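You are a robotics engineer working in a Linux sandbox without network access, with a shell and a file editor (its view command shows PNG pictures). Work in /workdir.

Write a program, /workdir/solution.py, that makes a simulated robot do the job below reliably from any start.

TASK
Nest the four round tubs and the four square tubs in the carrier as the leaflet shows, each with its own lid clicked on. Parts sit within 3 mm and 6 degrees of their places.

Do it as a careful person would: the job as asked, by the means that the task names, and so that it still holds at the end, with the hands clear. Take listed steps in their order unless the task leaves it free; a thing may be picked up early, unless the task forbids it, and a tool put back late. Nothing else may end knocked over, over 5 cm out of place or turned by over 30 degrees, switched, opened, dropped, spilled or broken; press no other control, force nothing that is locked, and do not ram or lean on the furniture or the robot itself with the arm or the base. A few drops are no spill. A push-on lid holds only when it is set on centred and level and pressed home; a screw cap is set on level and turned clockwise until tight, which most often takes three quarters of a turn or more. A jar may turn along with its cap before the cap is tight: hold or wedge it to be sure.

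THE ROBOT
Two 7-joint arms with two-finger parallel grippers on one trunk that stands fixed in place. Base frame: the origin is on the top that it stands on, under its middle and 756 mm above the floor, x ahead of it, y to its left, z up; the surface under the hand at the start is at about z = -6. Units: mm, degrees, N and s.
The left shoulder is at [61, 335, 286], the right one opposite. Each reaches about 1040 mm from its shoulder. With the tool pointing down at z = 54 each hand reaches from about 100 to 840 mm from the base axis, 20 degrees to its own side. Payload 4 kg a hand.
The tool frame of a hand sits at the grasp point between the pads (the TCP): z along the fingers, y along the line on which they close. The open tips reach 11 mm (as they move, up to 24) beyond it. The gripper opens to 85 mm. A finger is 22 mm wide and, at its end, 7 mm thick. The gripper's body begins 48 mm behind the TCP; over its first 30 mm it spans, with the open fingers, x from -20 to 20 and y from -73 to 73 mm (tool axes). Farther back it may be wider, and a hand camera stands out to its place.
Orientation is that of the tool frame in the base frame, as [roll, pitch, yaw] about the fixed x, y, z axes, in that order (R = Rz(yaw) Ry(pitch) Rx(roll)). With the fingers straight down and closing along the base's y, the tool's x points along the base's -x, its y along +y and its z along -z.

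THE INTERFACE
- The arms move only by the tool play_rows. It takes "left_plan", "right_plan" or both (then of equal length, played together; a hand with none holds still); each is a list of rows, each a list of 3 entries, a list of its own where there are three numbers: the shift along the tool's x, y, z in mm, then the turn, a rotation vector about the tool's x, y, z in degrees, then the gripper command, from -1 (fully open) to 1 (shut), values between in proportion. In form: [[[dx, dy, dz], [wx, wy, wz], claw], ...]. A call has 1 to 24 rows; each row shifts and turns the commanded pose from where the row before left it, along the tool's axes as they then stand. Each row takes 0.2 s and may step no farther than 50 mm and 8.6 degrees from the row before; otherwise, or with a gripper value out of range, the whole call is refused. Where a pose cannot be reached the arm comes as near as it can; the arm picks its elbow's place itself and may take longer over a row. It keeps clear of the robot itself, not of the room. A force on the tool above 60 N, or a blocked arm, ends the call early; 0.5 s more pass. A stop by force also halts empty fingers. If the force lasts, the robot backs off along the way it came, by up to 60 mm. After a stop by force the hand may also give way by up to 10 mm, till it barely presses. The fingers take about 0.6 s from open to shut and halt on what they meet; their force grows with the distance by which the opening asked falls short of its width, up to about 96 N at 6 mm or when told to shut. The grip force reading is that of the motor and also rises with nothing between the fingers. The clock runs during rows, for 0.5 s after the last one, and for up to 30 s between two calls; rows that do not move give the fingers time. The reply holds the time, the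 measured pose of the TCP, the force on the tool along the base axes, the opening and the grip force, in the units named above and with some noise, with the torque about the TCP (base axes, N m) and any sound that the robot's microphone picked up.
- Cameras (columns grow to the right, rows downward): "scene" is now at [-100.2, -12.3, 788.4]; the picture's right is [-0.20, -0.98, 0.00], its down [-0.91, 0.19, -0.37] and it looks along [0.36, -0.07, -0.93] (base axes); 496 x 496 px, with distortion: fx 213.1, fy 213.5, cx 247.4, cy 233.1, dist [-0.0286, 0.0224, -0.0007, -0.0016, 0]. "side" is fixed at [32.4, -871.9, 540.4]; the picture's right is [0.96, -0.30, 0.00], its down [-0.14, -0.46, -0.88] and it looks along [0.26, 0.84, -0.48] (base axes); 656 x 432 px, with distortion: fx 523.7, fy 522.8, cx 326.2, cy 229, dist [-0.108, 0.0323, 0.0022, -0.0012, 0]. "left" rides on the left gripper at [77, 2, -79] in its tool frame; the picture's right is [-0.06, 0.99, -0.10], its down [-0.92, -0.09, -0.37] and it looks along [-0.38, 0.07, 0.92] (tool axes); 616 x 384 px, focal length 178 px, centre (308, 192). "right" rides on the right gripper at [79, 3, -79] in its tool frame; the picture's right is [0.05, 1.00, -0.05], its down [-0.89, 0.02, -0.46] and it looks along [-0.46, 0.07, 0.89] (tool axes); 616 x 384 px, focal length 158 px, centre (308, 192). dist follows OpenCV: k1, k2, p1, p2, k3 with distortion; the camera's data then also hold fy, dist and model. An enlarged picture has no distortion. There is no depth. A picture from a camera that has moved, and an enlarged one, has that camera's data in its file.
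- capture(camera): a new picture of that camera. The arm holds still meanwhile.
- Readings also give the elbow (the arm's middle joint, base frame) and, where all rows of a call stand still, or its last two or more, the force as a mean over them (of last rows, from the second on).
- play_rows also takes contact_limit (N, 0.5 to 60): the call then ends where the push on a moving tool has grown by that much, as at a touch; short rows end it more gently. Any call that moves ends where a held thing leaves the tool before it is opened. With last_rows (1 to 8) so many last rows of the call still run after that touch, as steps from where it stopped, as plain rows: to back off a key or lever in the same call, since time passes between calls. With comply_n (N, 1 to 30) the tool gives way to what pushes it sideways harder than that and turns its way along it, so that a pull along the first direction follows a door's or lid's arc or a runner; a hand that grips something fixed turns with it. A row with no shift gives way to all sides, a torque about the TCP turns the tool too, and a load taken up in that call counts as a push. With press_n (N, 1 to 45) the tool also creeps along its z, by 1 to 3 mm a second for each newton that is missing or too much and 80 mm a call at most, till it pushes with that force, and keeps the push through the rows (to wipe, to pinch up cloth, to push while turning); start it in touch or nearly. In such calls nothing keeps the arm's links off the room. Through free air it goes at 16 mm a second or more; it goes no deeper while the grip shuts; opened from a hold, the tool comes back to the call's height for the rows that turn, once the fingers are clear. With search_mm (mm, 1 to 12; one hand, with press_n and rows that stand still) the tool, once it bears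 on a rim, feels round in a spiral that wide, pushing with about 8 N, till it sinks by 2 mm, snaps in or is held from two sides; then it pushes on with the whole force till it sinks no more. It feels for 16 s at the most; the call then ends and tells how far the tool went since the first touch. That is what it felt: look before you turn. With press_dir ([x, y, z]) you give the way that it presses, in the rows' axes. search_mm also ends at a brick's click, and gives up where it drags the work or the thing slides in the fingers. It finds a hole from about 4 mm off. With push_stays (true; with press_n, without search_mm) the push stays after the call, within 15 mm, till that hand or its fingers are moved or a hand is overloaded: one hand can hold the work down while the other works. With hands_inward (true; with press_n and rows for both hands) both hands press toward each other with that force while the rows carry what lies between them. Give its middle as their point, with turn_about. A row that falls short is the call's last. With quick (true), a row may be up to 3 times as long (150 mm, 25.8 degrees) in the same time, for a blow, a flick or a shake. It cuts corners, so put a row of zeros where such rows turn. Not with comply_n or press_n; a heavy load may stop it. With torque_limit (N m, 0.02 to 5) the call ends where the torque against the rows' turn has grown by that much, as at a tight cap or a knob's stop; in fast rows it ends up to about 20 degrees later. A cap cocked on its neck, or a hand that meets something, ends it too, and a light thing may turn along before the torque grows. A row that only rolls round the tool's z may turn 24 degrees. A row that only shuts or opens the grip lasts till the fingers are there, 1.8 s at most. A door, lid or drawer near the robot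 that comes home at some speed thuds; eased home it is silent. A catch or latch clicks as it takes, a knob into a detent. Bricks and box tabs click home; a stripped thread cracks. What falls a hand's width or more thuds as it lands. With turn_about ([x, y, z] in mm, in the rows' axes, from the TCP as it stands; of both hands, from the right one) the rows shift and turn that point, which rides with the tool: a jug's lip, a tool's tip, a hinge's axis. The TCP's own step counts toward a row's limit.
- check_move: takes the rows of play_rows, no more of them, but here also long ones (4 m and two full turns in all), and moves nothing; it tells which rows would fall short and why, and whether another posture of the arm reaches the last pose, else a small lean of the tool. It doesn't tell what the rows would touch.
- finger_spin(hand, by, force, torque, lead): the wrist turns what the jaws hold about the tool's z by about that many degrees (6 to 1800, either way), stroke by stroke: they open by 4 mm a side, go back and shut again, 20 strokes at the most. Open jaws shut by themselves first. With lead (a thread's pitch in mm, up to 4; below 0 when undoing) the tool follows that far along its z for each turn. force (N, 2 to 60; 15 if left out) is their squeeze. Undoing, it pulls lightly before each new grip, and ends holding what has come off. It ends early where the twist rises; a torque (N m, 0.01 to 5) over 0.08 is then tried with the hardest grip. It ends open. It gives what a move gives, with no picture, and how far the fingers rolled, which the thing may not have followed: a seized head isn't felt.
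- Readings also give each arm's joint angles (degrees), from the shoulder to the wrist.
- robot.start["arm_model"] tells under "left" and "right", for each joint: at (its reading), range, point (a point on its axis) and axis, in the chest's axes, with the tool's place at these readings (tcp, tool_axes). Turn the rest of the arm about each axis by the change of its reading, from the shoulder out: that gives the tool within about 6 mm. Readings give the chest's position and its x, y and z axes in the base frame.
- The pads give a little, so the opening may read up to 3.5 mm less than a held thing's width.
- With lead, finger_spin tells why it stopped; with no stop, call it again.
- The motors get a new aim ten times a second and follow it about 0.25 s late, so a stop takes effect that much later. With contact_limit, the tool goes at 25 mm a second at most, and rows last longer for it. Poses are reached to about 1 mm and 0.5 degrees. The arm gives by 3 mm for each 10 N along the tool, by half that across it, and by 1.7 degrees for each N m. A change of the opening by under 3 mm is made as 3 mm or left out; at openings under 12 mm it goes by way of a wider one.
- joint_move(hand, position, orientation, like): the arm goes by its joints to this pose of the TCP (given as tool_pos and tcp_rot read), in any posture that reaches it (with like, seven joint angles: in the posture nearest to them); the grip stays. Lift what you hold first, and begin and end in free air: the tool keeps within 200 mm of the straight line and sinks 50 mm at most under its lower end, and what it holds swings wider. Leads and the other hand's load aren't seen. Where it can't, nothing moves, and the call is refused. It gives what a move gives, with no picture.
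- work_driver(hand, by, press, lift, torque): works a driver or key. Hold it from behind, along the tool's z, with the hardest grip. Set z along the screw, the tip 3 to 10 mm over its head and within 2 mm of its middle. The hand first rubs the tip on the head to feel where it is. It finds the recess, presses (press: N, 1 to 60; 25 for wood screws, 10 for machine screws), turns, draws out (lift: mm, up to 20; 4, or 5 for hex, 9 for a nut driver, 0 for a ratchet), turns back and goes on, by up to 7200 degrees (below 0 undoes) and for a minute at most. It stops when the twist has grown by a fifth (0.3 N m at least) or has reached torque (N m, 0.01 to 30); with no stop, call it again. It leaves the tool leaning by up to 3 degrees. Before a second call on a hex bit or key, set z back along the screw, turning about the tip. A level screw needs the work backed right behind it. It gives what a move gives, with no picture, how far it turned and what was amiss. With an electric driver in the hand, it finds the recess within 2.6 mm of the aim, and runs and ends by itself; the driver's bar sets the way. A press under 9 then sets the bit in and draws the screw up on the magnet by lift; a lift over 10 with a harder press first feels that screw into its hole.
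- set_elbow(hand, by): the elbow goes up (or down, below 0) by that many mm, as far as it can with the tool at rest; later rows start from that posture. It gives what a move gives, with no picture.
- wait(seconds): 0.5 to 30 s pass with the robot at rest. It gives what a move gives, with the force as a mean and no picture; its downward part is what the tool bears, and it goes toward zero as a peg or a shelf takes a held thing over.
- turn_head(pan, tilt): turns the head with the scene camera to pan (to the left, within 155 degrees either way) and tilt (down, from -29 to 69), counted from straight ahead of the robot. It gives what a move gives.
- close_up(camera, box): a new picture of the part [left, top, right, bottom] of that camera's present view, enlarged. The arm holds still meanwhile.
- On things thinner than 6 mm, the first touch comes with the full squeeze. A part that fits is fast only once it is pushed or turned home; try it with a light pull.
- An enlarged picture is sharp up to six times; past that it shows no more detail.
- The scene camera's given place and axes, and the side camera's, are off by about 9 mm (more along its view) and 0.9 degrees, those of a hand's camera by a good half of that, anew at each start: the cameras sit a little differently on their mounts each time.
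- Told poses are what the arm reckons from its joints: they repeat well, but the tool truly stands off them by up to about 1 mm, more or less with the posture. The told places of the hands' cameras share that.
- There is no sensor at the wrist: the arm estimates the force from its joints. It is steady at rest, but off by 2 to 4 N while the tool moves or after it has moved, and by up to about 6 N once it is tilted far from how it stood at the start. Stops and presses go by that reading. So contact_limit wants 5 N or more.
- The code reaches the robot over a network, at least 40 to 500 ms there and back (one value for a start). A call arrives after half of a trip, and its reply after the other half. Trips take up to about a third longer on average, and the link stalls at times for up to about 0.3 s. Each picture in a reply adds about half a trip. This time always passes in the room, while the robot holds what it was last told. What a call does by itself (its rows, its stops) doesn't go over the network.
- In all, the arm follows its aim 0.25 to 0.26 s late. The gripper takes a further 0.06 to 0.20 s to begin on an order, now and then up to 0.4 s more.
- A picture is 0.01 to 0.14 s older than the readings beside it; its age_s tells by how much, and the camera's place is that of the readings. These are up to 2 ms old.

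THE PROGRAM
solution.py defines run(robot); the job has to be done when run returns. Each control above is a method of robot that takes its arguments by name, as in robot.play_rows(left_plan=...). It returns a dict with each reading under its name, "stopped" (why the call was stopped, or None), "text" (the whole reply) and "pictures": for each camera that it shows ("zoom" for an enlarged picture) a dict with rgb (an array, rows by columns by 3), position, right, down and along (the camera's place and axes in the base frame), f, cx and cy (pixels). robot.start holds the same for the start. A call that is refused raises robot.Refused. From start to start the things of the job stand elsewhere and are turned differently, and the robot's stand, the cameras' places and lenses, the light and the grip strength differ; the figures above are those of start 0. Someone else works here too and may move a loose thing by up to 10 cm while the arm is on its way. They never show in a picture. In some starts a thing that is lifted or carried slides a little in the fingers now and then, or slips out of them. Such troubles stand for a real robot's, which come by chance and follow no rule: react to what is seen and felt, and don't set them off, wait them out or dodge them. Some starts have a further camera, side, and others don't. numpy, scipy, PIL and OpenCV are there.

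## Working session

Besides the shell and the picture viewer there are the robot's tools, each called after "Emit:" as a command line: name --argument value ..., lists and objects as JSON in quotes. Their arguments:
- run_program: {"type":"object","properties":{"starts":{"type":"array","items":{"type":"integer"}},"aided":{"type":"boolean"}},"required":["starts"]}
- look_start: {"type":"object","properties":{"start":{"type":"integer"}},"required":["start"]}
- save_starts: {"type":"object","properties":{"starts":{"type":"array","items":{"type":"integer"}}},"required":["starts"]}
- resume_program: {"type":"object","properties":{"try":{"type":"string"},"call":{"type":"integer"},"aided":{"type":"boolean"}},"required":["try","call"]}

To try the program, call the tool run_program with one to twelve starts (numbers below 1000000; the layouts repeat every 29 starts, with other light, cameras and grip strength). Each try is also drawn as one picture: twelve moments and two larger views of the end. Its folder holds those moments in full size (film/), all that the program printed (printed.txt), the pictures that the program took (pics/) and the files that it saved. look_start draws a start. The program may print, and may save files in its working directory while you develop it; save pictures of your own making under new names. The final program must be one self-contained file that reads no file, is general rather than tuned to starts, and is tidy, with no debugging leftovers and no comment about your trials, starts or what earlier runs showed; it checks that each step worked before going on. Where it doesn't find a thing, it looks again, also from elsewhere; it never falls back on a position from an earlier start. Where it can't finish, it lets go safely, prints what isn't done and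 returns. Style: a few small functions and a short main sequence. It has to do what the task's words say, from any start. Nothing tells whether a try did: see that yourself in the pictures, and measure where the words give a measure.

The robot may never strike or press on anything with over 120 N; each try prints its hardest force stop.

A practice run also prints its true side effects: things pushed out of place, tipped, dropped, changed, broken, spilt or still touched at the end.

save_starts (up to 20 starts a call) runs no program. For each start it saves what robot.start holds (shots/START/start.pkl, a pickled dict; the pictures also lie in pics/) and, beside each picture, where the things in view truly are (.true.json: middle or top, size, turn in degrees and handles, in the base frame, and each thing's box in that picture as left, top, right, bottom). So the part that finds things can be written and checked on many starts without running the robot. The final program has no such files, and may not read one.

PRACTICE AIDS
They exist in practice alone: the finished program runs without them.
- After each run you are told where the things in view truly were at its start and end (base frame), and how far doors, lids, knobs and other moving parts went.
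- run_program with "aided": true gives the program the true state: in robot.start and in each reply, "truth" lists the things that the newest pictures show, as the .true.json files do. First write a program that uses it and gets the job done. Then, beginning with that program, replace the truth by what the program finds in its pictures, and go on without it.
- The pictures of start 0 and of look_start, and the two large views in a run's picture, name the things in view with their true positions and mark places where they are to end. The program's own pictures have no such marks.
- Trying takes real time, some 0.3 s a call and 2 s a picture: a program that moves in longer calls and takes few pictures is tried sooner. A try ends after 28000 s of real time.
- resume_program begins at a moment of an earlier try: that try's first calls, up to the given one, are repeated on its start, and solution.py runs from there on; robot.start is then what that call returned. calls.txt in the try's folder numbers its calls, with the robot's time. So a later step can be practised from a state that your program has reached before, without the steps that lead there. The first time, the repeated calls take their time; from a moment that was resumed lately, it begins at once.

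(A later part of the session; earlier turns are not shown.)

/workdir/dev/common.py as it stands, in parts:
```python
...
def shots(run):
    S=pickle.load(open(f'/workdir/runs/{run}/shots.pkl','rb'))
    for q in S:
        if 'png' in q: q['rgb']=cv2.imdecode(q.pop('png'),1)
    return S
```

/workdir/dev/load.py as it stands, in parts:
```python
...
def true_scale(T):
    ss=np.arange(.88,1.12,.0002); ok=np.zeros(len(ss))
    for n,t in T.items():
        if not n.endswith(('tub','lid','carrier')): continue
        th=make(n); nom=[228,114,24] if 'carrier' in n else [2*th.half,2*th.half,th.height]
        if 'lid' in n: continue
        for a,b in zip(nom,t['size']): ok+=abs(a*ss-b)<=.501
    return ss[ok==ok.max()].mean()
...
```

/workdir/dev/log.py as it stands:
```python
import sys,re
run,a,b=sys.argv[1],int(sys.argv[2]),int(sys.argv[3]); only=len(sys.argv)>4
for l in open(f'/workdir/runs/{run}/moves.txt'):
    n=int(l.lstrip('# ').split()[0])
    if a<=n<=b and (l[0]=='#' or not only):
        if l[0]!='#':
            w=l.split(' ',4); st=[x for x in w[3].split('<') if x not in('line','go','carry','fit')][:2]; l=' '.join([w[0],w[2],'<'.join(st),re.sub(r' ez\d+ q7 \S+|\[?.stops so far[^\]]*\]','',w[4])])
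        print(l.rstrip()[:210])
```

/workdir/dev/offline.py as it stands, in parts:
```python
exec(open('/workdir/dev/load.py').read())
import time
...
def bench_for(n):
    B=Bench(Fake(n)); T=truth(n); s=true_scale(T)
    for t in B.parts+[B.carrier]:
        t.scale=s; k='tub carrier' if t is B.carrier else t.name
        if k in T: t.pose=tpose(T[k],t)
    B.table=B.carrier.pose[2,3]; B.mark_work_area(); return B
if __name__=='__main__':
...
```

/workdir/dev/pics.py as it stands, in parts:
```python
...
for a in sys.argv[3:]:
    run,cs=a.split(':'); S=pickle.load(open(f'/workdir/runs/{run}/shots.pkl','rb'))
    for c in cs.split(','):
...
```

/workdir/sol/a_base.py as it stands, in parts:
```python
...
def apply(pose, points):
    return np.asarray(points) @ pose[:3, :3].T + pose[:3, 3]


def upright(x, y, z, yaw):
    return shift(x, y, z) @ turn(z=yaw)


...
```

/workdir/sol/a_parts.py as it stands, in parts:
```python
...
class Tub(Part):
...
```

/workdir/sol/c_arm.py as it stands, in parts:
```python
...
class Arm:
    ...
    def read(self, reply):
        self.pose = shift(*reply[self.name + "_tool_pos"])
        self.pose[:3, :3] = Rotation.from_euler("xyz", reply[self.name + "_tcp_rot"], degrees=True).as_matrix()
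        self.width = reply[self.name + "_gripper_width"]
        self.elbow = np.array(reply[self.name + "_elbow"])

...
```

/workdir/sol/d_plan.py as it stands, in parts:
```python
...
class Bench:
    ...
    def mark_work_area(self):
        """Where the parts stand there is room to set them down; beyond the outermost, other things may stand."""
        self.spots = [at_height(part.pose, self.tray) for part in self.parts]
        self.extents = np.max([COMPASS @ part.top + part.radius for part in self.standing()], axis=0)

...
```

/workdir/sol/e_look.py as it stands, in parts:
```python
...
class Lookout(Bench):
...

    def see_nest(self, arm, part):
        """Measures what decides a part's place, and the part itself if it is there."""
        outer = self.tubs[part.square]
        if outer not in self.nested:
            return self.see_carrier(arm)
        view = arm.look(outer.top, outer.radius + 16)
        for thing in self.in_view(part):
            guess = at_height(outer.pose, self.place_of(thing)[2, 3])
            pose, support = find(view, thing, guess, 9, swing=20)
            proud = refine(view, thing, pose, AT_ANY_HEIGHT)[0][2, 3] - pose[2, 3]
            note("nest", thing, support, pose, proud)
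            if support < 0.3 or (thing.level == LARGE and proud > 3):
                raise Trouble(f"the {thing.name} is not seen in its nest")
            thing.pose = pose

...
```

```bash
cd /workdir && python3 - <<'EOF'
s=open('dev/offline.py').read()
s=s.replace("B.table=B.carrier.pose[2,3]; B.mark_work_area(); return B","B.table=B.carrier.pose[2,3]; B.tray=B.table+21; P=B.parts; B.parts=[p for p in P if p.pose is not None]; B.mark_work_area(); B.parts=P; return B")
open('dev/offline.py','w').write(s)
EOF
timeout 500 python3 dev/offline.py 2>&1 | tail -29
```

```text
0 l r l l l r r r l l r r r l l+6>l t4
1 r l r l l l l l r l l l r l l t2
2 r l-12(21) l l>r l l-18>r l r r l>r r l-6>r l r l>r t9
3 r r l l l l r r r r r r-6>l r r r t3
4 r l-6(10) r l>r r l-12>r r l>r r l>r r l>r r l>r l t9
5 r l r l>r r l>r r r l>r l-12>r r l>r r l r t6
6 l l-18(30) l l>r l l>r l r l l>r l r l l>r l t3
7 l r l r l r l l>r l l>r l l l l r t3
8 l r l r l l l r r r r r-12>l r r r t2
9 l r r r r l l r+6>l r r-6>l r l r l r t3
10 l r l r l l+6>l l l r r>l l r-18>l l r r t5
11 l r r l r l l r r l l l l l l t2
12 r l-6(13) l l>r l l-18>r l l>r l r r l>r r l l>r t11
13 r l r r r l r l+18>l l l-6>r r l+6>r l r-6>r r t5
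14 r l r l l l l l l l r l l l l t2
15 l r l r r l-12>l r l>r l l>r r l r l l t4
16 l l l l l l r l-6>l l r-6>l r l l r r t5
17 l r l r l r l r r l l l>r l l>r l>r t9
18 l l r l l l l l r l r l l r r t2
19 l r l l l r r l-6>l l r l r l r l+6>r t4
20 l r l r r l-6>l l r l r l r l l>r l t4
21 r l r l l l l r>l r r>l l l+12>l r l r>l t11
22 l r r l r l-6>l l l l l r l l r r t4
23 r l r l r l l r-6>l r r+6>r r l l l-6>l l t4
24 l r l r-6>r l-18>l l+18>r r l r l r l r l l t6
25 l l r r r l r l+12>l r l l r l r r t5
26 l r r r r r-12>r r l r l r l l l+6>l l t7
27 r l l l l l l r l l l l-6>l l l r t3
28 l l-12(21) l l>r l l-6>r l l>r l l>r l r l l>r l>r t16
```

Emit:
run_program --starts '[0,1,2,9,13,20]' --aided true

```text
start 0: the program ran to its end; ended at 864 s after 715 calls; force stops 0; side effects: none; picture: runs/014_start0/film.png
truly, at the start (base frame, mm): tub carrier middle [335.0, -76.0, 6.0], turned -31.0 degrees; tiny round tub middle [425.0, -454.0, 28.0], turned -17.0 degrees; small round tub middle [431.0, -261.0, 38.0], turned -29.0 degrees; medium round tub middle [312.0, -266.0, 47.0], turned 97.0 degrees; large round tub middle [221.0, -281.0, 57.0], turned -105.0 degrees; tiny square tub middle [312.0, -441.0, 28.0], turned 135.0 degrees; small square tub middle [428.0, 115.0, 38.0], turned -44.0 degrees; medium square tub middle [340.0, 134.0, 47.0], turned -174.0 degrees; large square tub middle [235.0, 136.0, 57.0], turned 5.0 degrees; tiny round lid middle [324.0, 325.0, 26.0], turned 125.0 degrees; small round lid middle [432.0, -334.0, 26.0], turned -82.0 degrees; medium round lid middle [352.0, -370.0, 26.0], turned 75.0 degrees; large round lid middle [240.0, -389.0, 26.0], turned -7.0 degrees; tiny square lid middle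 [427.0, 289.0, 26.0], turned -88.0 degrees; small square lid middle [447.0, 212.0, 26.0], turned 165.0 degrees; medium square lid middle [340.0, 237.0, 26.0], turned -81.0 degrees
truly, at the end (base frame, mm): tub carrier middle [336.0, -76.0, 6.0], turned -31.0 degrees; tiny round tub middle [286.0, -44.0, 21.0], turned 74.0 degrees; small round tub middle [288.0, -45.0, 27.0], turned 93.0 degrees; medium round tub middle [288.0, -47.0, 34.0], turned 98.0 degrees; large round tub middle [287.0, -46.0, 41.0], turned -89.0 degrees; tiny square tub middle [383.0, -103.0, 21.0], turned 150.0 degrees; small square tub middle [384.0, -105.0, 27.0], turned -30.0 degrees; medium square tub middle [385.0, -105.0, 34.0], turned 149.0 degrees; large square tub middle [386.0, -106.0, 41.0], turned -31.0 degrees; tiny round lid middle [286.0, -44.0, 38.0], turned 126.0 degrees; small round lid middle [288.0, -45.0, 54.0], turned -126.0 degrees; medium round lid middle [288.0, -47.0, 71.0], turned 135.0 degrees; large round lid middle [287.0, -46.0, 87.0], turned 9.0 degrees; tiny square lid middle [383.0, -103.0, 38.0], turned -30.0 degrees; small square lid middle [384.0, -105.0, 54.0], turned 150.0 degrees; medium square lid middle [385.0, -105.0, 71.0], turned -121.0 degrees
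END 0.7 0.7 0.9 0.9 1.9 1.9 2.9 2.9 1.3 0.4 0.4 0.9 0.9 3.0 3.0
real 1089 cpu 39 pics 166

start 1: the program ran to its end; ended at 1055 s after 685 calls; force stops 0; side effects: none; picture: runs/014_start1/film.png
truly, at the start (base frame, mm): tub carrier middle [325.0, 194.0, 6.0], turned 90.0 degrees; tiny round tub middle [362.0, -187.0, 28.0], turned -143.0 degrees; small round tub middle [395.0, 17.0, 38.0], turned -126.0 degrees; medium round tub middle [291.0, 8.0, 48.0], turned -68.0 degrees; large round tub middle [193.0, -10.0, 58.0], turned -52.0 degrees; tiny square tub middle [467.0, 665.0, 28.0], turned 154.0 degrees; small square tub middle [483.0, 477.0, 38.0], turned -123.0 degrees; medium square tub middle [376.0, 469.0, 48.0], turned -131.0 degrees; large square tub middle [269.0, 473.0, 58.0], turned -4.0 degrees; tiny round lid middle [375.0, 669.0, 25.0], turned 90.0 degrees; small round lid middle [474.0, 584.0, 25.0], turned 63.0 degrees; medium round lid middle [295.0, -100.0, 25.0], turned 104.0 degrees; large round lid middle [172.0, -119.0, 25.0], turned 61.0 degrees; tiny square lid middle [288.0, -213.0, 25.0], turned 34.0 degrees; small square lid middle [387.0, -112.0, 25.0], turned -171.0 degrees; medium square lid middle [377.0, 581.0, 25.0], turned 177.0 degrees
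truly, at the end (base frame, mm): tub carrier middle [326.0, 194.0, 6.0], turned 90.0 degrees; tiny round tub middle [327.0, 135.0, 21.0], turned -101.0 degrees; small round tub middle [327.0, 134.0, 28.0], turned -158.0 degrees; medium round tub middle [328.0, 135.0, 35.0], turned -69.0 degrees; large round tub middle [327.0, 135.0, 42.0], turned -54.0 degrees; tiny square tub middle [327.0, 252.0, 21.0], turned 91.0 degrees; small square tub middle [327.0, 253.0, 28.0], turned 90.0 degrees; medium square tub middle [327.0, 255.0, 35.0], turned -179.0 degrees; large square tub middle [327.0, 254.0, 42.0], turned 0.0 degrees; tiny round lid middle [327.0, 135.0, 39.0], turned 59.0 degrees; small round lid middle [327.0, 134.0, 56.0], turned -42.0 degrees; medium round lid middle [328.0, 135.0, 73.0], turned 118.0 degrees; large round lid middle [327.0, 135.0, 90.0], turned 105.0 degrees; tiny square lid middle [327.0, 252.0, 39.0], turned 91.0 degrees; small square lid middle [327.0, 253.0, 56.0], turned -89.0 degrees; medium square lid middle [327.0, 255.0, 73.0], turned -180.0 degrees
! 417 667.4 l travel<go<pick_up<carry<fit<<lambda><persist [346.5,44.5,148.6] [-179.9,0,-78.4] F[-0.7,-0.1,0.7] w26.4 ez515 q7 -23 ([387,-112,25.0],-171,0) ['left hand out of reach,approached as far as the arm can: row 6 (row 6: joint 1 at its end (1 is at the shoulder); short by 18.0 mm and 0.0 degrees)']
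! 418 668.5 l line<settle<travel<go<pick_up<carry<fit<<lambda><p [348.2,43.5,148.8] [-179.8,0.1,-78.4] F[-1.4,-0.8,0.8] w26.4 ez515 q7 -23 ([387,-112,25.0],-171,0) ['left hand out of reach,approached as far as the arm can: row 1 (row 1: joint 1 at its end (1 is at the shoulder); short by 33.0 mm and 1.0 degrees)']
! 419 669.5 l line<settle<travel<go<pick_up<carry<fit<<lambda><p [349.7,41.6,148.9] [-179.7,-0.4,-77.9] F[-1.2,0.5,1.8] w26.4 ez515 q7 -24 ([387,-112,25.0],-171,0) ['left hand out of reach,approached as far as the arm can: row 1 (row 1: joint 1 at its end (1 is at the shoulder); short by 33.0 mm and 1.0 degrees)']
! 420 670.6 l line<settle<travel<go<pick_up<carry<fit<<lambda><p [352,41,148.9] [-179.8,-0.4,-77.9] F[-1.5,1.1,0.8] w26.4 ez514 q7 -23 ([387,-112,25.0],-171,0) ['left hand out of reach,approached as far as the arm can: row 1 (row 1: joint 1 at its end (1 is at the shoulder); short by 32.0 mm and 1.0 degrees)']
! 421 671.7 l line<settle<travel<go<pick_up<carry<fit<<lambda><p [352.9,39.7,148.9] [-179.7,-0.9,-77.4] F[-0.6,0.4,1.0] w26.4 ez515 q7 -24 ([387,-112,25.0],-171,0) ['left hand out of reach,approached as far as the arm can: row 1 (row 1: joint 1 at its end (1 is at the shoulder); short by 32.0 mm and 1.0 degrees)']
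small square lid: the left hand does not get to its place
END 1.0 1.0 2.0 2.0 1.2 1.2 1.0 1.0 1.2 2.0 2.0 1.0 1.0 1.6 1.6
real 1273 cpu 37 pics 164

start 2: the program ran to its end; ended at 1611 s after 1034 calls; force stops 0; side effects: nest round large lid was dropped, not set down; picture: runs/014_start2/film.png
truly, at the start (base frame, mm): tub carrier middle [286.0, 257.0, 8.0], turned -19.0 degrees; tiny round tub middle [351.0, -165.0, 32.0], turned -31.0 degrees; small round tub middle [151.0, 465.0, 42.0], turned -36.0 degrees; medium round tub middle [227.0, 486.0, 51.0], turned -63.0 degrees; large round tub middle [355.0, 522.0, 61.0], turned 144.0 degrees; tiny square tub middle [222.0, 681.0, 32.0], turned 93.0 degrees; small square tub middle [199.0, 4.0, 42.0], turned 11.0 degrees; medium square tub middle [306.0, 16.0, 51.0], turned -123.0 degrees; large square tub middle [426.0, 42.0, 61.0], turned 105.0 degrees; tiny round lid middle [109.0, 653.0, 29.0], turned 172.0 degrees; small round lid middle [247.0, -72.0, 29.0], turned -34.0 degrees; medium round lid middle [333.0, -84.0, 29.0], turned 24.0 degrees; large round lid middle [313.0, 659.0, 29.0], turned 64.0 degrees; tiny square lid middle [268.0, -156.0, 29.0], turned 40.0 degrees; small square lid middle [129.0, 546.0, 29.0], turned 80.0 degrees; medium square lid middle [217.0, 575.0, 29.0], turned 3.0 degrees
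truly, at the end (base frame, mm): tub carrier middle [287.0, 258.0, 8.0], turned -19.0 degrees; tiny round tub middle [230.0, 276.0, 23.0], turned 55.0 degrees; small round tub middle [230.0, 277.0, 30.0], turned -101.0 degrees; medium round tub middle [230.0, 277.0, 37.0], turned -98.0 degrees; large round tub middle [230.0, 276.0, 44.0], turned 140.0 degrees; tiny square tub middle [346.0, 239.0, 23.0], turned 73.0 degrees; small square tub middle [345.0, 240.0, 30.0], turned 72.0 degrees; medium square tub middle [343.0, 239.0, 37.0], turned -107.0 degrees; large square tub middle [343.0, 239.0, 44.0], turned 162.0 degrees; tiny round lid middle [230.0, 276.0, 41.0], turned 153.0 degrees; small round lid middle [230.0, 277.0, 57.0], turned 21.0 degrees; medium round lid middle [230.0, 277.0, 74.0], turned 53.0 degrees; large round lid middle [324.0, 32.0, 29.0], turned 30.0 degrees; tiny square lid middle [346.0, 239.0, 40.0], turned -18.0 degrees; small square lid middle [345.0, 240.0, 57.0], turned 72.0 degrees; medium square lid middle [343.0, 239.0, 74.0], turned -107.0 degrees
ed as far as the arm can: row 1 (row 1: joint 1 at its end (1 is at the shoulder); short by 30.0 mm and 2.0 degrees)']
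large round lid: the left hand does not get to its place
! 1025 1598.3 l travel<go<put_aside<empty_hand<<lambda><persist<ta [320,31.6,164.2] [178.9,-3.7,-45.1] F[-0.5,0.5,-0.6] w15.9 ez550 q7 -59 ([322,29,137.0],33,4) ['left hand out of reach,approached as far as the arm can: row 1 (row 1: joint 1 at its end (1 is at the shoulder); short by 23.0 mm and 4.0 degrees)']
! 1026 1599.3 l line<settle<travel<go<put_aside<empty_hand<<lambda [320.6,30.6,163.0] [178.8,-3.6,-45.1] F[-0.7,0.9,-0.8] w15.9 ez550 q7 -60 ([323,28,136.0],33,4) ['left hand out of reach,approached as far as the arm can: row 1 (row 1: joint 1 at its end (1 is at the shoulder); short by 31.0 mm and 2.0 degrees)']
! 1027 1600.4 l line<settle<travel<go<put_aside<empty_hand<<lambda [320.5,30.9,162.1] [178.9,-3.6,-44.6] F[-1.4,0.4,-0.4] w15.9 ez550 q7 -60 ([323,28,135.0],34,4) ['left hand out of reach,approached as far as the arm can: row 1 (row 1: joint 1 at its end (1 is at the shoulder); short by 30.0 mm and 2.0 degrees)']
! 1028 1601.5 l line<settle<travel<go<put_aside<empty_hand<<lambda [321.7,30.9,161.4] [178.7,-4.1,-44.6] F[-1.5,0.5,-0.3] w15.9 ez550 q7 -60 ([324,28,134.0],34,4) ['left hand out of reach,approached as far as the arm can: row 1 (row 1: joint 1 at its end (1 is at the shoulder); short by 30.0 mm and 2.0 degrees)']
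! 1029 1602.6 l line<settle<travel<go<put_aside<empty_hand<<lambda [321.8,30.8,160.4] [178.7,-4.1,-44.6] F[-1.7,0.8,0.5] w15.9 ez550 q7 -60 ([324,28,133.0],34,4) ['left hand out of reach,approached as far as the arm can: row 1 (row 1: joint 1 at its end (1 is at the shoulder); short by 30.0 mm and 3.0 degrees)']
large round lid: the left hand does not get to its place
Stopped, large round lid: too many mishaps. Not done: large round lid
! 1030 1604.2 l line<lower<clear_hands [323.5,31.6,147.5] [178.5,-4.6,-44.5] F[-0.2,-0.3,0.1] w15.9 ez560 q7 -59  ['left hand out of reach,approached as far as the arm can: row 4 (row 4: joint 1 at its end (1 is at the shoulder); short by 6.0 mm and 1.0 degrees)']
! 1031 1605.8 l line<lower<clear_hands [324.1,32.3,136.7] [178.3,-4.6,-44.5] F[-0.4,0.3,0.7] w15.9 ez534 q7 -63  ['left hand out of reach,approached as far as the arm can: row 3 (row 3: joint 1 at its end (1 is at the shoulder); short by 4.0 mm and 0.0 degrees)']
END 2.3 261.5z-62 2.2 2.2 2.2 2.2 2.3 2.3 1.2 1.2 1.2 3.3 3.3 4.2 4.2
real 1772 cpu 65 pics 249

start 9: the program ran to its end; ended at 1082 s after 716 calls; force stops 0; side effects: none; picture: runs/014_start9/film.png
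truly, at the start (base frame, mm): tub carrier middle [276.0, 31.0, 2.0], turned -116.0 degrees; tiny round tub middle [325.0, 432.0, 24.0], turned 21.0 degrees; small round tub middle [215.0, 258.0, 34.0], turned 97.0 degrees; medium round tub middle [336.0, 240.0, 43.0], turned 166.0 degrees; large round tub middle [422.0, 275.0, 52.0], turned -174.0 degrees; tiny square tub middle [196.0, 406.0, 24.0], turned 95.0 degrees; small square tub middle [235.0, -200.0, 34.0], turned 27.0 degrees; medium square tub middle [351.0, -170.0, 43.0], turned 98.0 degrees; large square tub middle [454.0, -142.0, 52.0], turned -68.0 degrees; tiny round lid middle [389.0, -356.0, 22.0], turned -50.0 degrees; small round lid middle [210.0, 337.0, 22.0], turned 63.0 degrees; medium round lid middle [365.0, -281.0, 22.0], turned 11.0 degrees; large round lid middle [479.0, -281.0, 22.0], turned -23.0 degrees; tiny square lid middle [283.0, -363.0, 22.0], turned -3.0 degrees; small square lid middle [270.0, -284.0, 22.0], turned 106.0 degrees; medium square lid middle [306.0, 354.0, 22.0], turned -90.0 degrees
truly, at the end (base frame, mm): tub carrier middle [276.0, 30.0, 2.0], turned -116.0 degrees; tiny round tub middle [303.0, 79.0, 17.0], turned 79.0 degrees; small round tub middle [302.0, 80.0, 23.0], turned 84.0 degrees; medium round tub middle [301.0, 81.0, 30.0], turned 169.0 degrees; large round tub middle [301.0, 81.0, 36.0], turned -170.0 degrees; tiny square tub middle [251.0, -21.0, 17.0], turned -26.0 degrees; small square tub middle [251.0, -21.0, 23.0], turned -26.0 degrees; medium square tub middle [252.0, -21.0, 30.0], turned 154.0 degrees; large square tub middle [252.0, -20.0, 36.0], turned -26.0 degrees; tiny round lid middle [303.0, 79.0, 33.0], turned -39.0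 degrees; small round lid middle [302.0, 80.0, 49.0], turned 67.0 degrees; medium round lid middle [301.0, 81.0, 65.0], turned 59.0 degrees; large round lid middle [301.0, 81.0, 81.0], turned 11.0 degrees; tiny square lid middle [251.0, -21.0, 33.0], turned 64.0 degrees; small square lid middle [251.0, -21.0, 49.0], turned 64.0 degrees; medium square lid middle [252.0, -21.0, 65.0], turned -116.0 degrees
tiny round lid: the tiny round tub is not seen in its nest
tiny square lid: it is not where it was
END 1.8 1.8 1.8 1.8 2.0 2.0 2.9 2.9 0.6 1.6 1.6 1.8 1.8 1.8 1.8
real 1192 cpu 39 pics 182

start 13: the program ran to its end; ended at 1246 s after 727 calls; force stops 0; side effects: none; picture: runs/014_start13/film.png
truly, at the start (base frame, mm): tub carrier middle [340.0, -91.0, 6.0], turned -5.0 degrees; tiny round tub middle [161.0, -461.0, 29.0], turned -66.0 degrees; small round tub middle [241.0, 184.0, 39.0], turned 141.0 degrees; medium round tub middle [353.0, 159.0, 48.0], turned -66.0 degrees; large round tub middle [436.0, 133.0, 57.0], turned -175.0 degrees; tiny square tub middle [281.0, -503.0, 29.0], turned -36.0 degrees; small square tub middle [181.0, -267.0, 39.0], turned -13.0 degrees; medium square tub middle [290.0, -254.0, 48.0], turned 84.0 degrees; large square tub middle [391.0, -306.0, 57.0], turned 135.0 degrees; tiny round lid middle [367.0, 383.0, 27.0], turned 165.0 degrees; small round lid middle [254.0, 263.0, 27.0], turned 162.0 degrees; medium round lid middle [353.0, 297.0, 27.0], turned 148.0 degrees; large round lid middle [384.0, -433.0, 27.0], turned -98.0 degrees; tiny square lid middle [270.0, 365.0, 27.0], turned 127.0 degrees; small square lid middle [172.0, -379.0, 27.0], turned 131.0 degrees; medium square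 lid middle [283.0, -378.0, 27.0], turned 80.0 degrees
truly, at the end (base frame, mm): tub carrier middle [340.0, -91.0, 6.0], turned -5.0 degrees; tiny round tub middle [287.0, -87.0, 20.0], turned -137.0 degrees; small round tub middle [286.0, -86.0, 27.0], turned 74.0 degrees; medium round tub middle [286.0, -86.0, 33.0], turned -116.0 degrees; large round tub middle [287.0, -86.0, 39.0], turned -180.0 degrees; tiny square tub middle [392.0, -95.0, 20.0], turned -95.0 degrees; small square tub middle [393.0, -95.0, 27.0], turned -5.0 degrees; medium square tub middle [394.0, -94.0, 33.0], turned 85.0 degrees; large square tub middle [394.0, -95.0, 39.0], turned 85.0 degrees; tiny round lid middle [287.0, -87.0, 36.0], turned -179.0 degrees; small round lid middle [286.0, -86.0, 51.0], turned 112.0 degrees; medium round lid middle [286.0, -86.0, 67.0], turned 85.0 degrees; large round lid middle [287.0, -86.0, 82.0], turned -86.0 degrees; tiny square lid middle [392.0, -95.0, 36.0], turned -5.0 degrees; small square lid middle [393.0, -95.0, 51.0], turned 175.0 degrees; medium square lid middle [394.0, -94.0, 67.0], turned 85.0 degrees
calibration: the carrier is not felt where it was seen
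! 501 886.8 l line<settle<travel<go<pick_up<carry<fit<<lambda><p [182,-382.2,134.0] [-179.8,-5.9,-139.0] F[0.6,-2.1,0.5] w24.8 ez411 q7 51 ([172,-379,27.0],131,0) ['left hand out of reach,approached as far as the arm can: row 1 (row 1: the arm would meet the other arm; short by 32.0 mm and 0.0 degrees)']
! 502 888.0 l line<settle<travel<go<pick_up<carry<fit<<lambda><p [181.7,-382.3,134.3] [-179.8,-5.9,-139.0] F[1,-2.5,0.4] w24.8 ez411 q7 51 ([172,-379,27.0],131,0) ['left hand out of reach,approached as far as the arm can: row 1 (row 1: the arm would meet the other arm; short by 32.0 mm and 0.0 degrees)']
! 503 889.3 l line<settle<travel<go<pick_up<carry<fit<<lambda><p [181.6,-382.3,134.3] [-179.8,-5.9,-139.0] F[0.9,-2.5,0.5] w24.8 ez411 q7 51 ([172,-379,27.0],131,0) ['left hand out of reach,approached as far as the arm can: row 1 (row 1: the arm would meet the other arm; short by 32.0 mm and 0.0 degrees)']
! 504 890.5 l line<settle<travel<go<pick_up<carry<fit<<lambda><p [181.7,-382.3,134.3] [-179.8,-5.9,-139.0] F[0.9,-2.5,0.4] w24.8 ez411 q7 51 ([172,-379,27.0],131,0) ['left hand out of reach,approached as far as the arm can: row 1 (row 1: the arm would meet the other arm; short by 32.0 mm and 0.0 degrees)']
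small square lid: the left hand does not get to its place
END 0.4 0.4 1.3 1.3 1.3 1.3 0.7 0.7 1.4 2.0 2.0 0.7 0.7 1.0 1.0
real 1342 cpu 46 pics 191

start 20: the program ran to its end; ended at 924 s after 761 calls; force stops 0; side effects: none; picture: runs/014_start20/film.png
truly, at the start (base frame, mm): tub carrier middle [255.0, 332.0, 8.0], turned -179.0 degrees; tiny round tub middle [200.0, 736.0, 32.0], turned -111.0 degrees; small round tub middle [96.0, 530.0, 42.0], turned 44.0 degrees; medium round tub middle [232.0, 532.0, 52.0], turned -40.0 degrees; large round tub middle [334.0, 553.0, 62.0], turned 17.0 degrees; tiny square tub middle [262.0, -140.0, 32.0], turned -92.0 degrees; small square tub middle [197.0, 30.0, 42.0], turned 178.0 degrees; medium square tub middle [312.0, 48.0, 52.0], turned 93.0 degrees; large square tub middle [417.0, 71.0, 62.0], turned -180.0 degrees; tiny round lid middle [117.0, 704.0, 30.0], turned -68.0 degrees; small round lid middle [99.0, 619.0, 30.0], turned -38.0 degrees; medium round lid middle [319.0, -55.0, 30.0], turned -121.0 degrees; large round lid middle [424.0, -34.0, 30.0], turned 37.0 degrees; tiny square lid middle [373.0, -117.0, 30.0], turned 162.0 degrees; small square lid middle [223.0, -48.0, 30.0], turned -160.0 degrees; medium square lid middle [189.0, 657.0, 30.0], turned -119.0 degrees
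truly, at the end (base frame, mm): tub carrier middle [256.0, 334.0, 8.0], turned -180.0 degrees; tiny round tub middle [315.0, 336.0, 24.0], turned -95.0 degrees; small round tub middle [316.0, 336.0, 31.0], turned -3.0 degrees; medium round tub middle [315.0, 335.0, 38.0], turned -116.0 degrees; large round tub middle [315.0, 334.0, 44.0], turned -74.0 degrees; tiny square tub middle [198.0, 331.0, 24.0], turned 1.0 degrees; small square tub middle [197.0, 332.0, 31.0], turned -179.0 degrees; medium square tub middle [196.0, 334.0, 38.0], turned 91.0 degrees; large square tub middle [196.0, 334.0, 44.0], turned -179.0 degrees; tiny round lid middle [315.0, 336.0, 41.0], turned -113.0 degrees; small round lid middle [316.0, 336.0, 58.0], turned -68.0 degrees; medium round lid middle [315.0, 335.0, 75.0], turned -17.0 degrees; large round lid middle [315.0, 334.0, 92.0], turned 157.0 degrees; tiny square lid middle [198.0, 330.0, 41.0], turned -179.0 degrees; small square lid middle [197.0, 332.0, 58.0], turned -89.0 degrees; medium square lid middle [196.0, 334.0, 75.0], turned 91.0 degrees
medium round tub: it is not where it was
END 0.8 0.8 1.2 1.2 2.7 2.7 2.1 2.1 1.8 1.8 1.8 2.1 2.1 3.0 4.0
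real 1140 cpu 41 pics 178
```

```bash
cd /workdir
cat > dev/drift.py <<'EOF'
exec(open('/workdir/dev/load.py').read())
# drift.py RUN : offsets (carrier axes) of the nested tubs at each picture after a change
for run in sys.argv[1:]:
    S=pickle.load(open(f'/workdir/runs/{run}/shots.pkl','rb')); sc=true_scale(S[0]['truth']); last=None; print(run)
    for q in S:
        if 'see_nest' not in q['stack']: continue
        T=q['truth']; c=T['tub carrier']; out=[]; P=upright(*c['centre'][:2],0,c['yaw'])
        for sq in (0,1):
            w=apply(P,[(57 if sq else -57)*sc,0,0]); L=np.array(T[Tub(0,sq).name]['centre'])
            for lv in range(4):
                e=(np.array(T[Tub(lv,sq).name]['centre'])-(L if lv else w))[:2]
                out.append('%+.0f%+.0f'%tuple(e) if abs(e).max()<10 else '    ')
            out.append('|')
        line=' '.join(out).replace('+0',' 0').replace('-0',' 0')+str(c['centre'][:2])
        if line!=last: print('%4d %-18s %s %s'%(q['call'],q['part'],'after ' if 'centre' in q['stack'] else 'before',line))
        last=line
EOF
python3 dev/drift.py 014_start0 014_start20
```

```text
014_start0
  77 large round tub    before                     |                     |[335.0, -76.0]
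  92 large round tub    after   0+2                |                     |[335.0, -76.0]
 122 large square tub   after   0+2                |  0 0                |[335.0, -76.0]
 155 medium round tub   after   0+2 +1 0           |  0 0                |[335.0, -76.0]
 187 medium square tub  after   0+2 +1 0           |  0 0 +2 0           |[335.0, -76.0]
 201 medium square tub  after   0+2 +1 0           |  0 0  0 0           |[335.0, -76.0]
 231 small square tub   after   0+2 +1 0           |  0 0  0 0 +1 0      |[335.0, -76.0]
 258 small round tub    after   0+2 +1 0  0 0      |  0 0  0 0 +1 0      |[335.0, -76.0]
 289 tiny square tub    after   0+2 +1 0  0 0      |  0 0  0 0 +1 0  0 0 |[335.0, -76.0]
 318 tiny round tub     after   0+2 +1 0  0 0 -1+1 |  0 0  0 0 +1 0  0 0 |[335.0, -76.0]
 331 tiny round tub     after   0+2 +1 0  0 0  0 0 |  0 0  0 0 +1 0  0 0 |[335.0, -76.0]
 366 tiny round lid     after  +1+1  0-1 +1-1 +3-3 |  0 0  0-1 +1 0  0 0 |[335.0, -76.0]
 383 tiny round lid     after  +1+1  0-1  0-1 -2 0 |  0 0  0-1 +1 0  0 0 |[335.0, -76.0]
 415 tiny square lid    after  +1+1  0-1  0-1 -2 0 |  0-1 +1 0 +2-1 +2-2 |[335.0, -76.0]
 432 tiny square lid    after  +1+1  0-1  0-1 -2 0 |  0-1 +1 0 +1-1  0+1 |[335.0, -76.0]
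 466 small square lid   after  +1+1 +1-1  0-1 -1 0 | +1 0 +1-1 +2-1 +1+1 |[335.0, -76.0]
 482 small square lid   after  +1+1 +1-1  0-1 -1 0 | +1 0 +1-1  0 0 -1+1 |[335.0, -76.0]
 516 small round lid    after  +1+1 +1 0 +1+1 -1+2 | +1 0 +1-1  0 0 -1+1 |[335.0, -76.0]
 548 medium round lid   after  +1+2 +2+1 +2+2  0+3 | +1 0 +1-1  0 0 -1+1 |[335.0, -76.0]
 566 medium round lid   after  +1+2  0-1 +1 0 -1+1 | +1 0 +1-1  0 0 -1+1 |[335.0, -76.0]
 599 medium square lid  after   0+2 +1-1 +1 0 -1+1 | +1-1 +2-2 +1-2 -1 0 |[336.0, -76.0]
 616 medium square lid  after   0+2 +1-1 +1 0 -1+1 | +1-1 -1 0 -2+1 -3+2 |[336.0, -76.0]
 653 large square lid   after   0+2 +1-1 +1 0 -1+1 | +1-1 -1+1 -2+2 -3+3 |[336.0, -76.0]
 714 large round lid    after   0+1 +1-1 +1+1 -1+2 | +1-1 -1+1 -2+1 -3+3 |[336.0, -76.0]
014_start20
  75 large round tub    before                     |                     |[255.0, 332.0]
  90 large round tub    after   0 0                |                     |[255.0, 332.0]
 117 large square tub   after   0 0                | -2+1                |[255.0, 332.0]
 158 medium round tub   after   0 0  0 0           | -2+1                |[255.0, 332.0]
 189 medium square tub  after   0 0  0 0           | -2+1  0+2           |[255.0, 332.0]
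 208 medium square tub  after   0 0  0 0           | -2+1 +1 0           |[255.0, 332.0]
 239 small square tub   after   0 0  0 0           | -2+1 +1 0 -1 0      |[255.0, 332.0]
 290 small round tub    after   0 0  0 0  0 0      | -2+1 +1 0 -1 0      |[255.0, 332.0]
 322 tiny round tub     after   0 0  0 0  0 0 +2 0 | -2+1 +1 0 -1 0      |[255.0, 332.0]
 355 tiny square tub    after   0 0  0 0  0 0 +2 0 | -2+1  0 0 -1 0 -1+2 |[255.0, 332.0]
 368 tiny square tub    after   0 0  0 0  0 0 +2 0 | -2+1  0 0 -1 0 +1+1 |[255.0, 332.0]
 380 tiny square tub    after   0 0  0 0  0 0 +2 0 | -2+1  0 0 -1 0 +1-1 |[255.0, 332.0]
 417 tiny round lid     after   0 0  0 0 +1 0 +3 0 | -2+1  0 0 -1 0 +1-1 |[255.0, 332.0]
 431 tiny round lid     after   0 0  0 0 +1 0  0 0 | -2+1  0 0 -1 0 +1-1 |[255.0, 332.0]
 464 tiny square lid    after   0 0  0 0 +1 0  0 0 | -2+1 +1+2 +2+3 +1+1 |[255.0, 332.0]
 496 small round lid    after  +1 0  0 0 +1 0  0 0 | -2+1 +1+2 +2+3 +1+1 |[255.0, 332.0]
 512 small round lid    after  +1 0  0 0  0+1 -1+1 | -2+1 +1+2 +2+3 +1+1 |[255.0, 332.0]
 545 small square lid   after  +1-1  0 0  0+1 -1+1 | -2 0 +1+4 +1+4 +1+3 |[255.0, 333.0]
 560 small square lid   after  +1-1  0 0  0+1 -1+1 | -2 0 +1+3 +1+1 +1-1 |[255.0, 333.0]
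 596 medium round lid   after  +1-1  0+1 +1+2  0+2 | -2 0 +1+3 +1+1 +1-1 |[255.0, 333.0]
 652 medium square lid  after  +1 0  0 0 +1+1  0+1 | -1+1  0+3  0+1 +1-1 |[255.0, 333.0]
 668 medium square lid  after  +1 0  0 0 +1+1  0+1 | -1+1  0+1 +1-1 +2-3 |[255.0, 333.0]
 704 large round lid    after  +2 0  0 0  0+1  0+1 | -1+1  0+1 +1-1 +2-3 |[255.0, 333.0]
 760 large square lid   after  +1 0  0+1 +1+2  0+2 | -2 0  0 0 +1-2 +2-3 |[256.0, 334.0]
```

```bash
cd /workdir && for s in 0 1 2 9 13 20; do echo "$s: $(grep -E '^# [0-9]+ (press|down .* lid)' runs/014_start$s/moves.txt | sed -E 's/^# [0-9]+ //; s/down ([a-z])[a-z]* ([a-z])[a-z]* lid /\1\2/; s/press /p/' | tr '\n' ' ')"; done; grep -n "large square lid" runs/014_start20/moves.txt | tail -5 | cut -c1-150; python3 dev/log.py 014_start20 745 760
```

```text
0: tr[0.0,-0.1,1.3] p10 p15 p21 p28 p36 ts[0.1,-0.1,1.7] p10 p15 p21 ss[-0.3,0.3,0.2] p10 p15 p21 sr[-0.1,0.5,0.7] p10 p15 p21 mr[-0.3,0.5,0.7] p10 p15 p21 p28 ms[0.2,-0.0,1.6] p10 p15 p21 p28 ls[0.3,-0.2,0.7] p10 p15 p21 p28 lr[-0.1,-0.1,2.2] p10 p15 p21 p28 p36 
1: ts[0.6,0.2,0.4] p10 p15 p21 p28 p36 tr[0.4,-0.2,1.7] p10 p15 p21 p28 p36 ss[-0.0,-0.3,1.7] p10 p15 p21 p28 p36 sr[1.1,0.4,1.8] p10 p15 p21 p28 p36 mr[0.3,0.5,0.2] p10 p15 p21 p28 p36 ms[0.3,-0.7,1.6] p10 p15 p21 p28 p36 lr[-0.2,-0.5,2.0] p10 p15 p21 p28 p36 ls[0.0,0.1,1.9] p10 p15 p21 p28 p36 
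2: ts[-0.1,1.7,7.0] tr[1.1,0.2,0.6] p10 sr[0.2,0.5,1.1] p10 ss[-1.4,-0.3,7.1] p10 p15 p21 p28 p36 p45 ss[0.0,0.1,0.5] ms[0.2,-0.5,5.4] p10 p15 p21 p28 p36 p45 ms[0.7,-0.2,3.4] p10 p15 p21 p28 p36 p45 ms[0.1,0.9,1.3] p10 mr[-0.2,0.6,0.0] ls[-0.1,-0.3,0.0] 
9: tr[0.3,-0.4,0.7] ts[-0.1,-0.2,0.2] sr[-0.1,0.8,0.8] p10 ss[0.1,-0.2,0.5] mr[0.7,-0.2,0.4] ms[0.5,-0.7,1.5] p10 p15 lr[0.2,0.5,0.4] ls[-0.3,-0.1,1.7] p10 
13: tr[-0.3,-0.1,-2.6] ts[0.1,-0.2,0.6] p10 sr[0.2,0.8,0.1] ss[0.1,-0.4,-0.2] mr[0.1,-0.5,-0.7] ms[0.2,0.4,-0.3] lr[0.1,0.3,1.0] p10 p15 ls[0.4,0.2,0.7] p10 
20: tr[0.2,0.2,0.2] p10 p15 ts[0.3,1.1,-0.2] p10 p15 p21 sr[0.8,-0.4,1.2] p10 p15 ss[0.3,1.2,-0.1] p10 p15 p21 mr[0.2,0.7,0.5] p10 p15 p21 ms[-0.1,-0.3,0.0] p10 p15 p21 lr[-0.2,-0.1,0.7] p10 p15 p21 p28 ls[0.2,0.4,0.9] p10 p15 p21 p28 p36 
885:# 743 held large square lid 0.64 0.64 1.31 [-0.1,-0.5,-0.5] at[197.9,256.0,135.8]
889:# 747 held large square lid 0.65 0.65 0.92 [0.4,-0.1,-0.0] at[196.8,332.6,112.7]
893:# 750 down large square lid [0.2,0.4,0.9]
908:# 760 nest large square lid 0.73 -0.45 at[195.9,333.6,90.9]
909:# 760 error large square lid [-0.3,0.5] 0.08
745 r settle<travel [196,332.8,140.3] [179.8,-0.4,91.3] F[-0.5,-1.8,-1.3] w16.4
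# 746 check carrier 0.10 4.06 at[250.1,335.3,8.0] ERR[-4.9,2.3,-0.0] a0.1
# 747 held large square lid 0.65 0.65 0.92 [0.4,-0.1,-0.0] at[196.8,332.6,112.7]
748 r settle<put_in [195.5,333.8,129.4] [179.5,-0.6,90.8] F[-0.6,-1.8,1.5] w16.4
749 r lower<lower_freely [195,333.6,127.9] [179.4,-0.5,90.8] F[0.7,-1.7,1.7] w16.4
750 r lower<set_down [195.6,333.7,119.5] [179.5,0,91.2] F[-1.6,-1.9,1.6] w16.4  ['stopped in row 8 (right hand): CONTACT']
# 750 down large square lid [0.2,0.4,0.9]
751 r press_home<put_in [195.7,333.9,119.3] [179.6,-0.1,91.1] F[-2,-4.5,8.7] w16.4
# 751 press 10
752 r press_home<put_in [195.8,334,119.2] [179.6,-0.1,91.1] F[-2.6,-6.8,14.2] w16.4
# 752 press 15
753 r press_home<put_in [195.8,334.3,118.8] [179.6,-0.1,91.0] F[-3.5,-9.6,20.8] w16.4
# 753 press 21
754 r press_home<put_in [195.8,334.4,118.7] [179.6,-0.4,91.0] F[-2.8,-12,27.1] w16.4
# 754 press 28
755 r press_home<put_in [195.6,334.3,117.5] [179.6,-0.6,91.0] F[-3.8,-15.7,33.7] w16.4  ['heard: snap']
# 755 press 36
756 r jaws<let_go [195.5,333.9,117.7] [179.6,-0.7,91.1] F[0,-3.3,-0.3] w26.0
757 r lift<let_go [195.7,334.7,114.1] [179.8,-0.2,91.1] F[1.9,-0.5,6.5] w26.0
758 r rise<travel [195.2,334.1,146.9] [179.8,0,91.1] F[0.4,-1.8,-1.2] w26.0
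759 r travel<peer [198.5,254.8,150.1] [179.8,-0.2,91.1] F[0.5,-1.1,-1.0] w26.0
# 760 nest large square lid 0.73 -0.45 at[195.9,333.6,90.9]
# 760 error large square lid [-0.3,0.5] 0.08
```

```bash
cd /workdir && python3 dev/log.py 014_start0 355 384 | grep -v "press [0-9]"; python3 dev/log.py 014_start20 455 463 | grep -v "press [0-9]"; python3 dev/log.py 014_start20 536 544 | grep -v "press [0-9]"
```

```text
355 l settle<set_down [286.6,-45.2,74.7] [179.9,-0.7,-45.7] F[0.3,0,1.7] w15.6 ([286,-45,46.0],124,0)
356 l lower<set_down [287.1,-45.4,67.0] [-179.7,-0.4,-45.7] F[-0.9,-2,3.0] w15.6 ([287,-45,39.0],124,0) ['stopped in row 7 (left hand): CONTACT']
# 356 down tiny round lid [0.0,-0.1,1.3]
357 l press_home<put_in [287.5,-45.7,66.5] [-179.7,-0.6,-45.7] F[-0.2,-2,9.8] w15.6 ([287,-46,38.0],124,0)
358 l press_home<put_in [287.4,-46.5,66.2] [-179.8,-0.7,-45.7] F[-0.4,-1.6,14.8] w15.6 ([287,-47,38.0],124,0)
359 l press_home<put_in [288.2,-47.8,65.9] [-179.8,-0.8,-45.6] F[-0.8,-1.3,21.1] w15.6 ([288,-48,37.0],124,0)
360 l press_home<put_in [288.7,-48.4,65.7] [-179.9,-0.9,-45.7] F[-1.2,-0.6,26.4] w15.6 ([289,-49,37.0],124,0)
361 l press_home<put_in [289.4,-49.3,64.3] [-180,-1.1,-45.7] F[-2.7,0.7,36.5] w15.6 ([289,-50,36.0],124,0) ['heard: snap']
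362 l jaws<let_go [289.5,-49,66.0] [-180,-1.1,-45.7] F[-0.7,-1.4,-0.5] w20.4 ([289,-49,38.0],123,0)
363 l lift<let_go [287,-45.5,66.5] [-179.9,-0.2,-45.7] F[-0.9,-0.9,-0.3] w20.0 ([290,-49,38.0],124,0)
364 l rise<travel [286.4,-45,146.3] [-179.9,-0.2,-45.7] F[-0.6,-3,0.9] w20.0 ([290,-49,38.0],124,0)
365 l travel<peer [231.6,9.9,145.1] [-179.9,-0.3,-45.7] F[-1.2,-2.7,0.5] w20.0 ([290,-49,38.0],124,0)
# 366 nest large round tub 0.65 0.54 at[286.9,-46.1,40.5] ERR[-0.1,-0.1,-0.5]
# 366 nest medium round tub 0.59 1.40 at[287.9,-47.0,33.8] ERR[0.9,0.0,-0.2]
# 366 nest small round tub 0.80 0.78 at[288.7,-47.1,27.0] ERR[0.7,-0.1,-0.0]
# 366 nest tiny round lid 0.86 -1.72 at[290.1,-48.6,37.4] ERR[0.1,0.4,-0.6]
# 366 error tiny round lid [2.4,-3.3] 0.00
367 l jaws<shift_over [232.3,9.4,145.4] [-179.8,-0.2,-45.7] F[-1,-2.6,0.3] w20.0 ([290,-49,38.0],124,0)
368 l travel<shift_over [289.1,-47.7,144.9] [179.9,0.1,-45.2] F[-0.3,-1.2,0.3] w20.4 ([290,-49,38.0],124,0)
369 l settle<travel [291,-48.7,121.1] [179.9,0.2,-45.2] F[0.2,-1.6,1.3] w20.4 ([290,-49,38.0],124,0)
370 l settle<grasp [289.7,-48.2,80.7] [-179.8,0,-45.7] F[0.1,-1.2,-0.3] w20.4 ([290,-49,38.0],124,0)
371 l lower<lower_freely [289.7,-48.1,65.4] [-179.8,-0.1,-45.7] F[0.2,-0.8,1.1] w20.0 ([290,-49,38.0],124,0)
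372 l jaws<grasp [289.7,-48.1,65.4] [179.8,-0.4,-45.7] F[-0.3,-0.9,1.0] w15.6 ([290,-49,38.0],124,0)
373 l lift<shift_over [289.6,-48.1,67.8] [179.8,-0.4,-45.7] F[-1,-0.6,0.1] w15.6 ([289,-49,40.0],124,0)
374 l settle<shift_over [286.7,-46.5,68.1] [179.8,-0.4,-45.7] F[-0.3,-0.4,0.8] w15.6 ([287,-47,40.0],124,0)
375 l settle<shift_over [287.1,-45.8,68.2] [179.8,-0.4,-45.7] F[-0.4,-0.6,0.2] w15.6 ([287,-46,40.0],124,0)
376 l settle<shift_over [287.1,-45.9,68.1] [179.8,-0.4,-45.7] F[-0.5,-0.5,1.1] w15.6 ([287,-46,40.0],124,0)
377 l settle<shift_over [287,-45.7,68.0] [179.8,-0.3,-45.7] F[-0.5,-0.5,1.1] w15.6 ([287,-46,40.0],124,0)
378 l lower<shift_over [286.2,-45.9,65.5] [179.8,-0.3,-45.7] F[0.1,0.4,2.4] w15.6 ([286,-46,38.0],124,0)
379 l jaws<let_go [286.2,-45.8,65.4] [179.8,-0.3,-45.7] F[0.1,0.4,1.8] w20.4 ([285,-46,38.0],125,0)
380 l lift<let_go [286,-45.4,86.1] [179.7,-0.4,-45.7] F[-0.6,0.1,-1.2] w20.0 ([285,-46,38.0],125,0)
381 l rise<travel [286.5,-45.2,145.3] [179.7,-0.4,-45.7] F[-0.6,-2.4,0.6] w20.0 ([285,-46,38.0],125,0)
382 l travel<peer [231.6,9.5,145.7] [-179.8,-0.1,-45.7] F[-0.1,-0.6,-0.2] w20.4 ([285,-46,38.0],125,0)
# 383 nest large round tub 0.64 0.36 at[286.8,-45.8,40.5] ERR[-0.2,0.2,-0.5]
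# 383 nest medium round tub 0.60 1.28 at[287.8,-46.7,33.8] ERR[0.8,0.3,-0.2]
# 383 nest small round tub 0.82 0.58 at[287.6,-46.8,27.0] ERR[0.6,0.2,-0.0]
# 383 nest tiny round lid 0.85 -2.18 at[285.8,-45.8,37.4] ERR[0.8,0.2,-0.6]
# 383 error tiny round lid [-1.0,0.3] 0.00
# 383 move tiny square lid 2.19 left 0 272.80 -30.63 False
384 r travel<make_room [311.3,-396.8,330.3] [179.9,-0.1,-14.8] F[-0.5,-0.5,-0.1] w0.0 ([427,289,26.0],-88,0)
455 r settle<set_down [194.2,330.3,78.6] [179.4,0.2,90.4] F[1.2,-2.5,1.4] w16.4 ([195,331,51.0],-180,0)
456 r lower<set_down [194.9,331.8,69.6] [179.8,0,90.3] F[-1.1,-2.4,1.2] w16.4 ([196,332,42.0],-180,0) ['stopped in row 8 (right hand): CONTACT']
# 456 down tiny square lid [0.3,1.1,-0.2]
457 r press_home<put_in [194.9,332.1,68.9] [179.7,-0.4,90.3] F[-2.7,-2.4,8.9] w16.4 ([195,333,41.0],-180,0)
458 r press_home<put_in [195.3,333.8,68.6] [179.7,-0.6,90.3] F[-1.3,-0.6,12.3] w16.4 ([196,335,41.0],-180,1)
459 r press_home<put_in [195.5,335,67.4] [179.6,-0.9,90.3] F[-0.9,0.4,19.8] w16.4 ([196,336,40.0],-180,1) ['heard: snap']
460 r jaws<let_go [195.5,335,68.8] [179.6,-0.8,90.3] F[0.5,-1.9,0.3] w20.8 ([197,335,41.0],-180,0)
461 r lift<let_go [194.2,331.1,71.2] [179.8,-0.2,90.3] F[-0.3,-0.6,-0.3] w20.8 ([196,333,41.0],-180,0)
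462 r rise<travel [195.4,331.4,149.6] [179.8,-0.2,90.3] F[-0.7,-2.1,-0.2] w20.8 ([196,333,41.0],-180,0)
463 r travel<peer [196,252.7,150.9] [179.8,-0.1,90.4] F[-0.3,-2.2,0.7] w20.8 ([196,333,41.0],-180,0)
536 r lower<lower_freely [194.9,333.9,94.4] [179.6,0.1,90.5] F[-1.6,-1.7,0.7] w16.4 ([196,334,68.0],-90,1)
537 r lower<set_down [195.6,335.6,85.5] [-179.7,-0.1,90.5] F[-3,-3.5,1.5] w16.4 ([196,336,59.0],-90,0) ['stopped in row 8 (right hand): CONTACT']
# 537 down small square lid [0.3,1.2,-0.1]
538 r press_home<put_in [195,334.9,85.2] [-179.8,-0.3,90.4] F[-1.1,-1.9,8.7] w16.4 ([196,336,59.0],-90,0)
539 r press_home<put_in [195.8,337.2,84.8] [-179.8,-0.6,90.4] F[-1.8,-3.9,15.1] w16.4 ([196,338,58.0],-90,1)
540 r press_home<put_in [196,337.9,83.6] [-179.9,-0.7,90.4] F[-1.1,-3.1,19.7] w16.4 ([196,339,57.0],-90,0) ['heard: snap']
541 r jaws<let_go [196.1,337.5,82.9] [-179.8,-0.6,90.4] F[-0.9,-0.8,-0.9] w26.0 ([197,339,58.0],-90,0)
542 r lift<let_go [195.2,335.1,88.9] [179.9,-0.2,90.4] F[-0.3,-1.7,-1.8] w26.0 ([196,336,58.0],-90,0)
543 r rise<travel [195.2,334.4,149.6] [179.9,-0.2,90.5] F[-0.1,0.2,-2.4] w26.0 ([196,336,58.0],-90,0)
544 r travel<peer [196.4,254.9,149.0] [-179.6,0.1,90.5] F[-0.6,-1.6,-0.9] w26.0 ([196,336,58.0],-90,0)
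```

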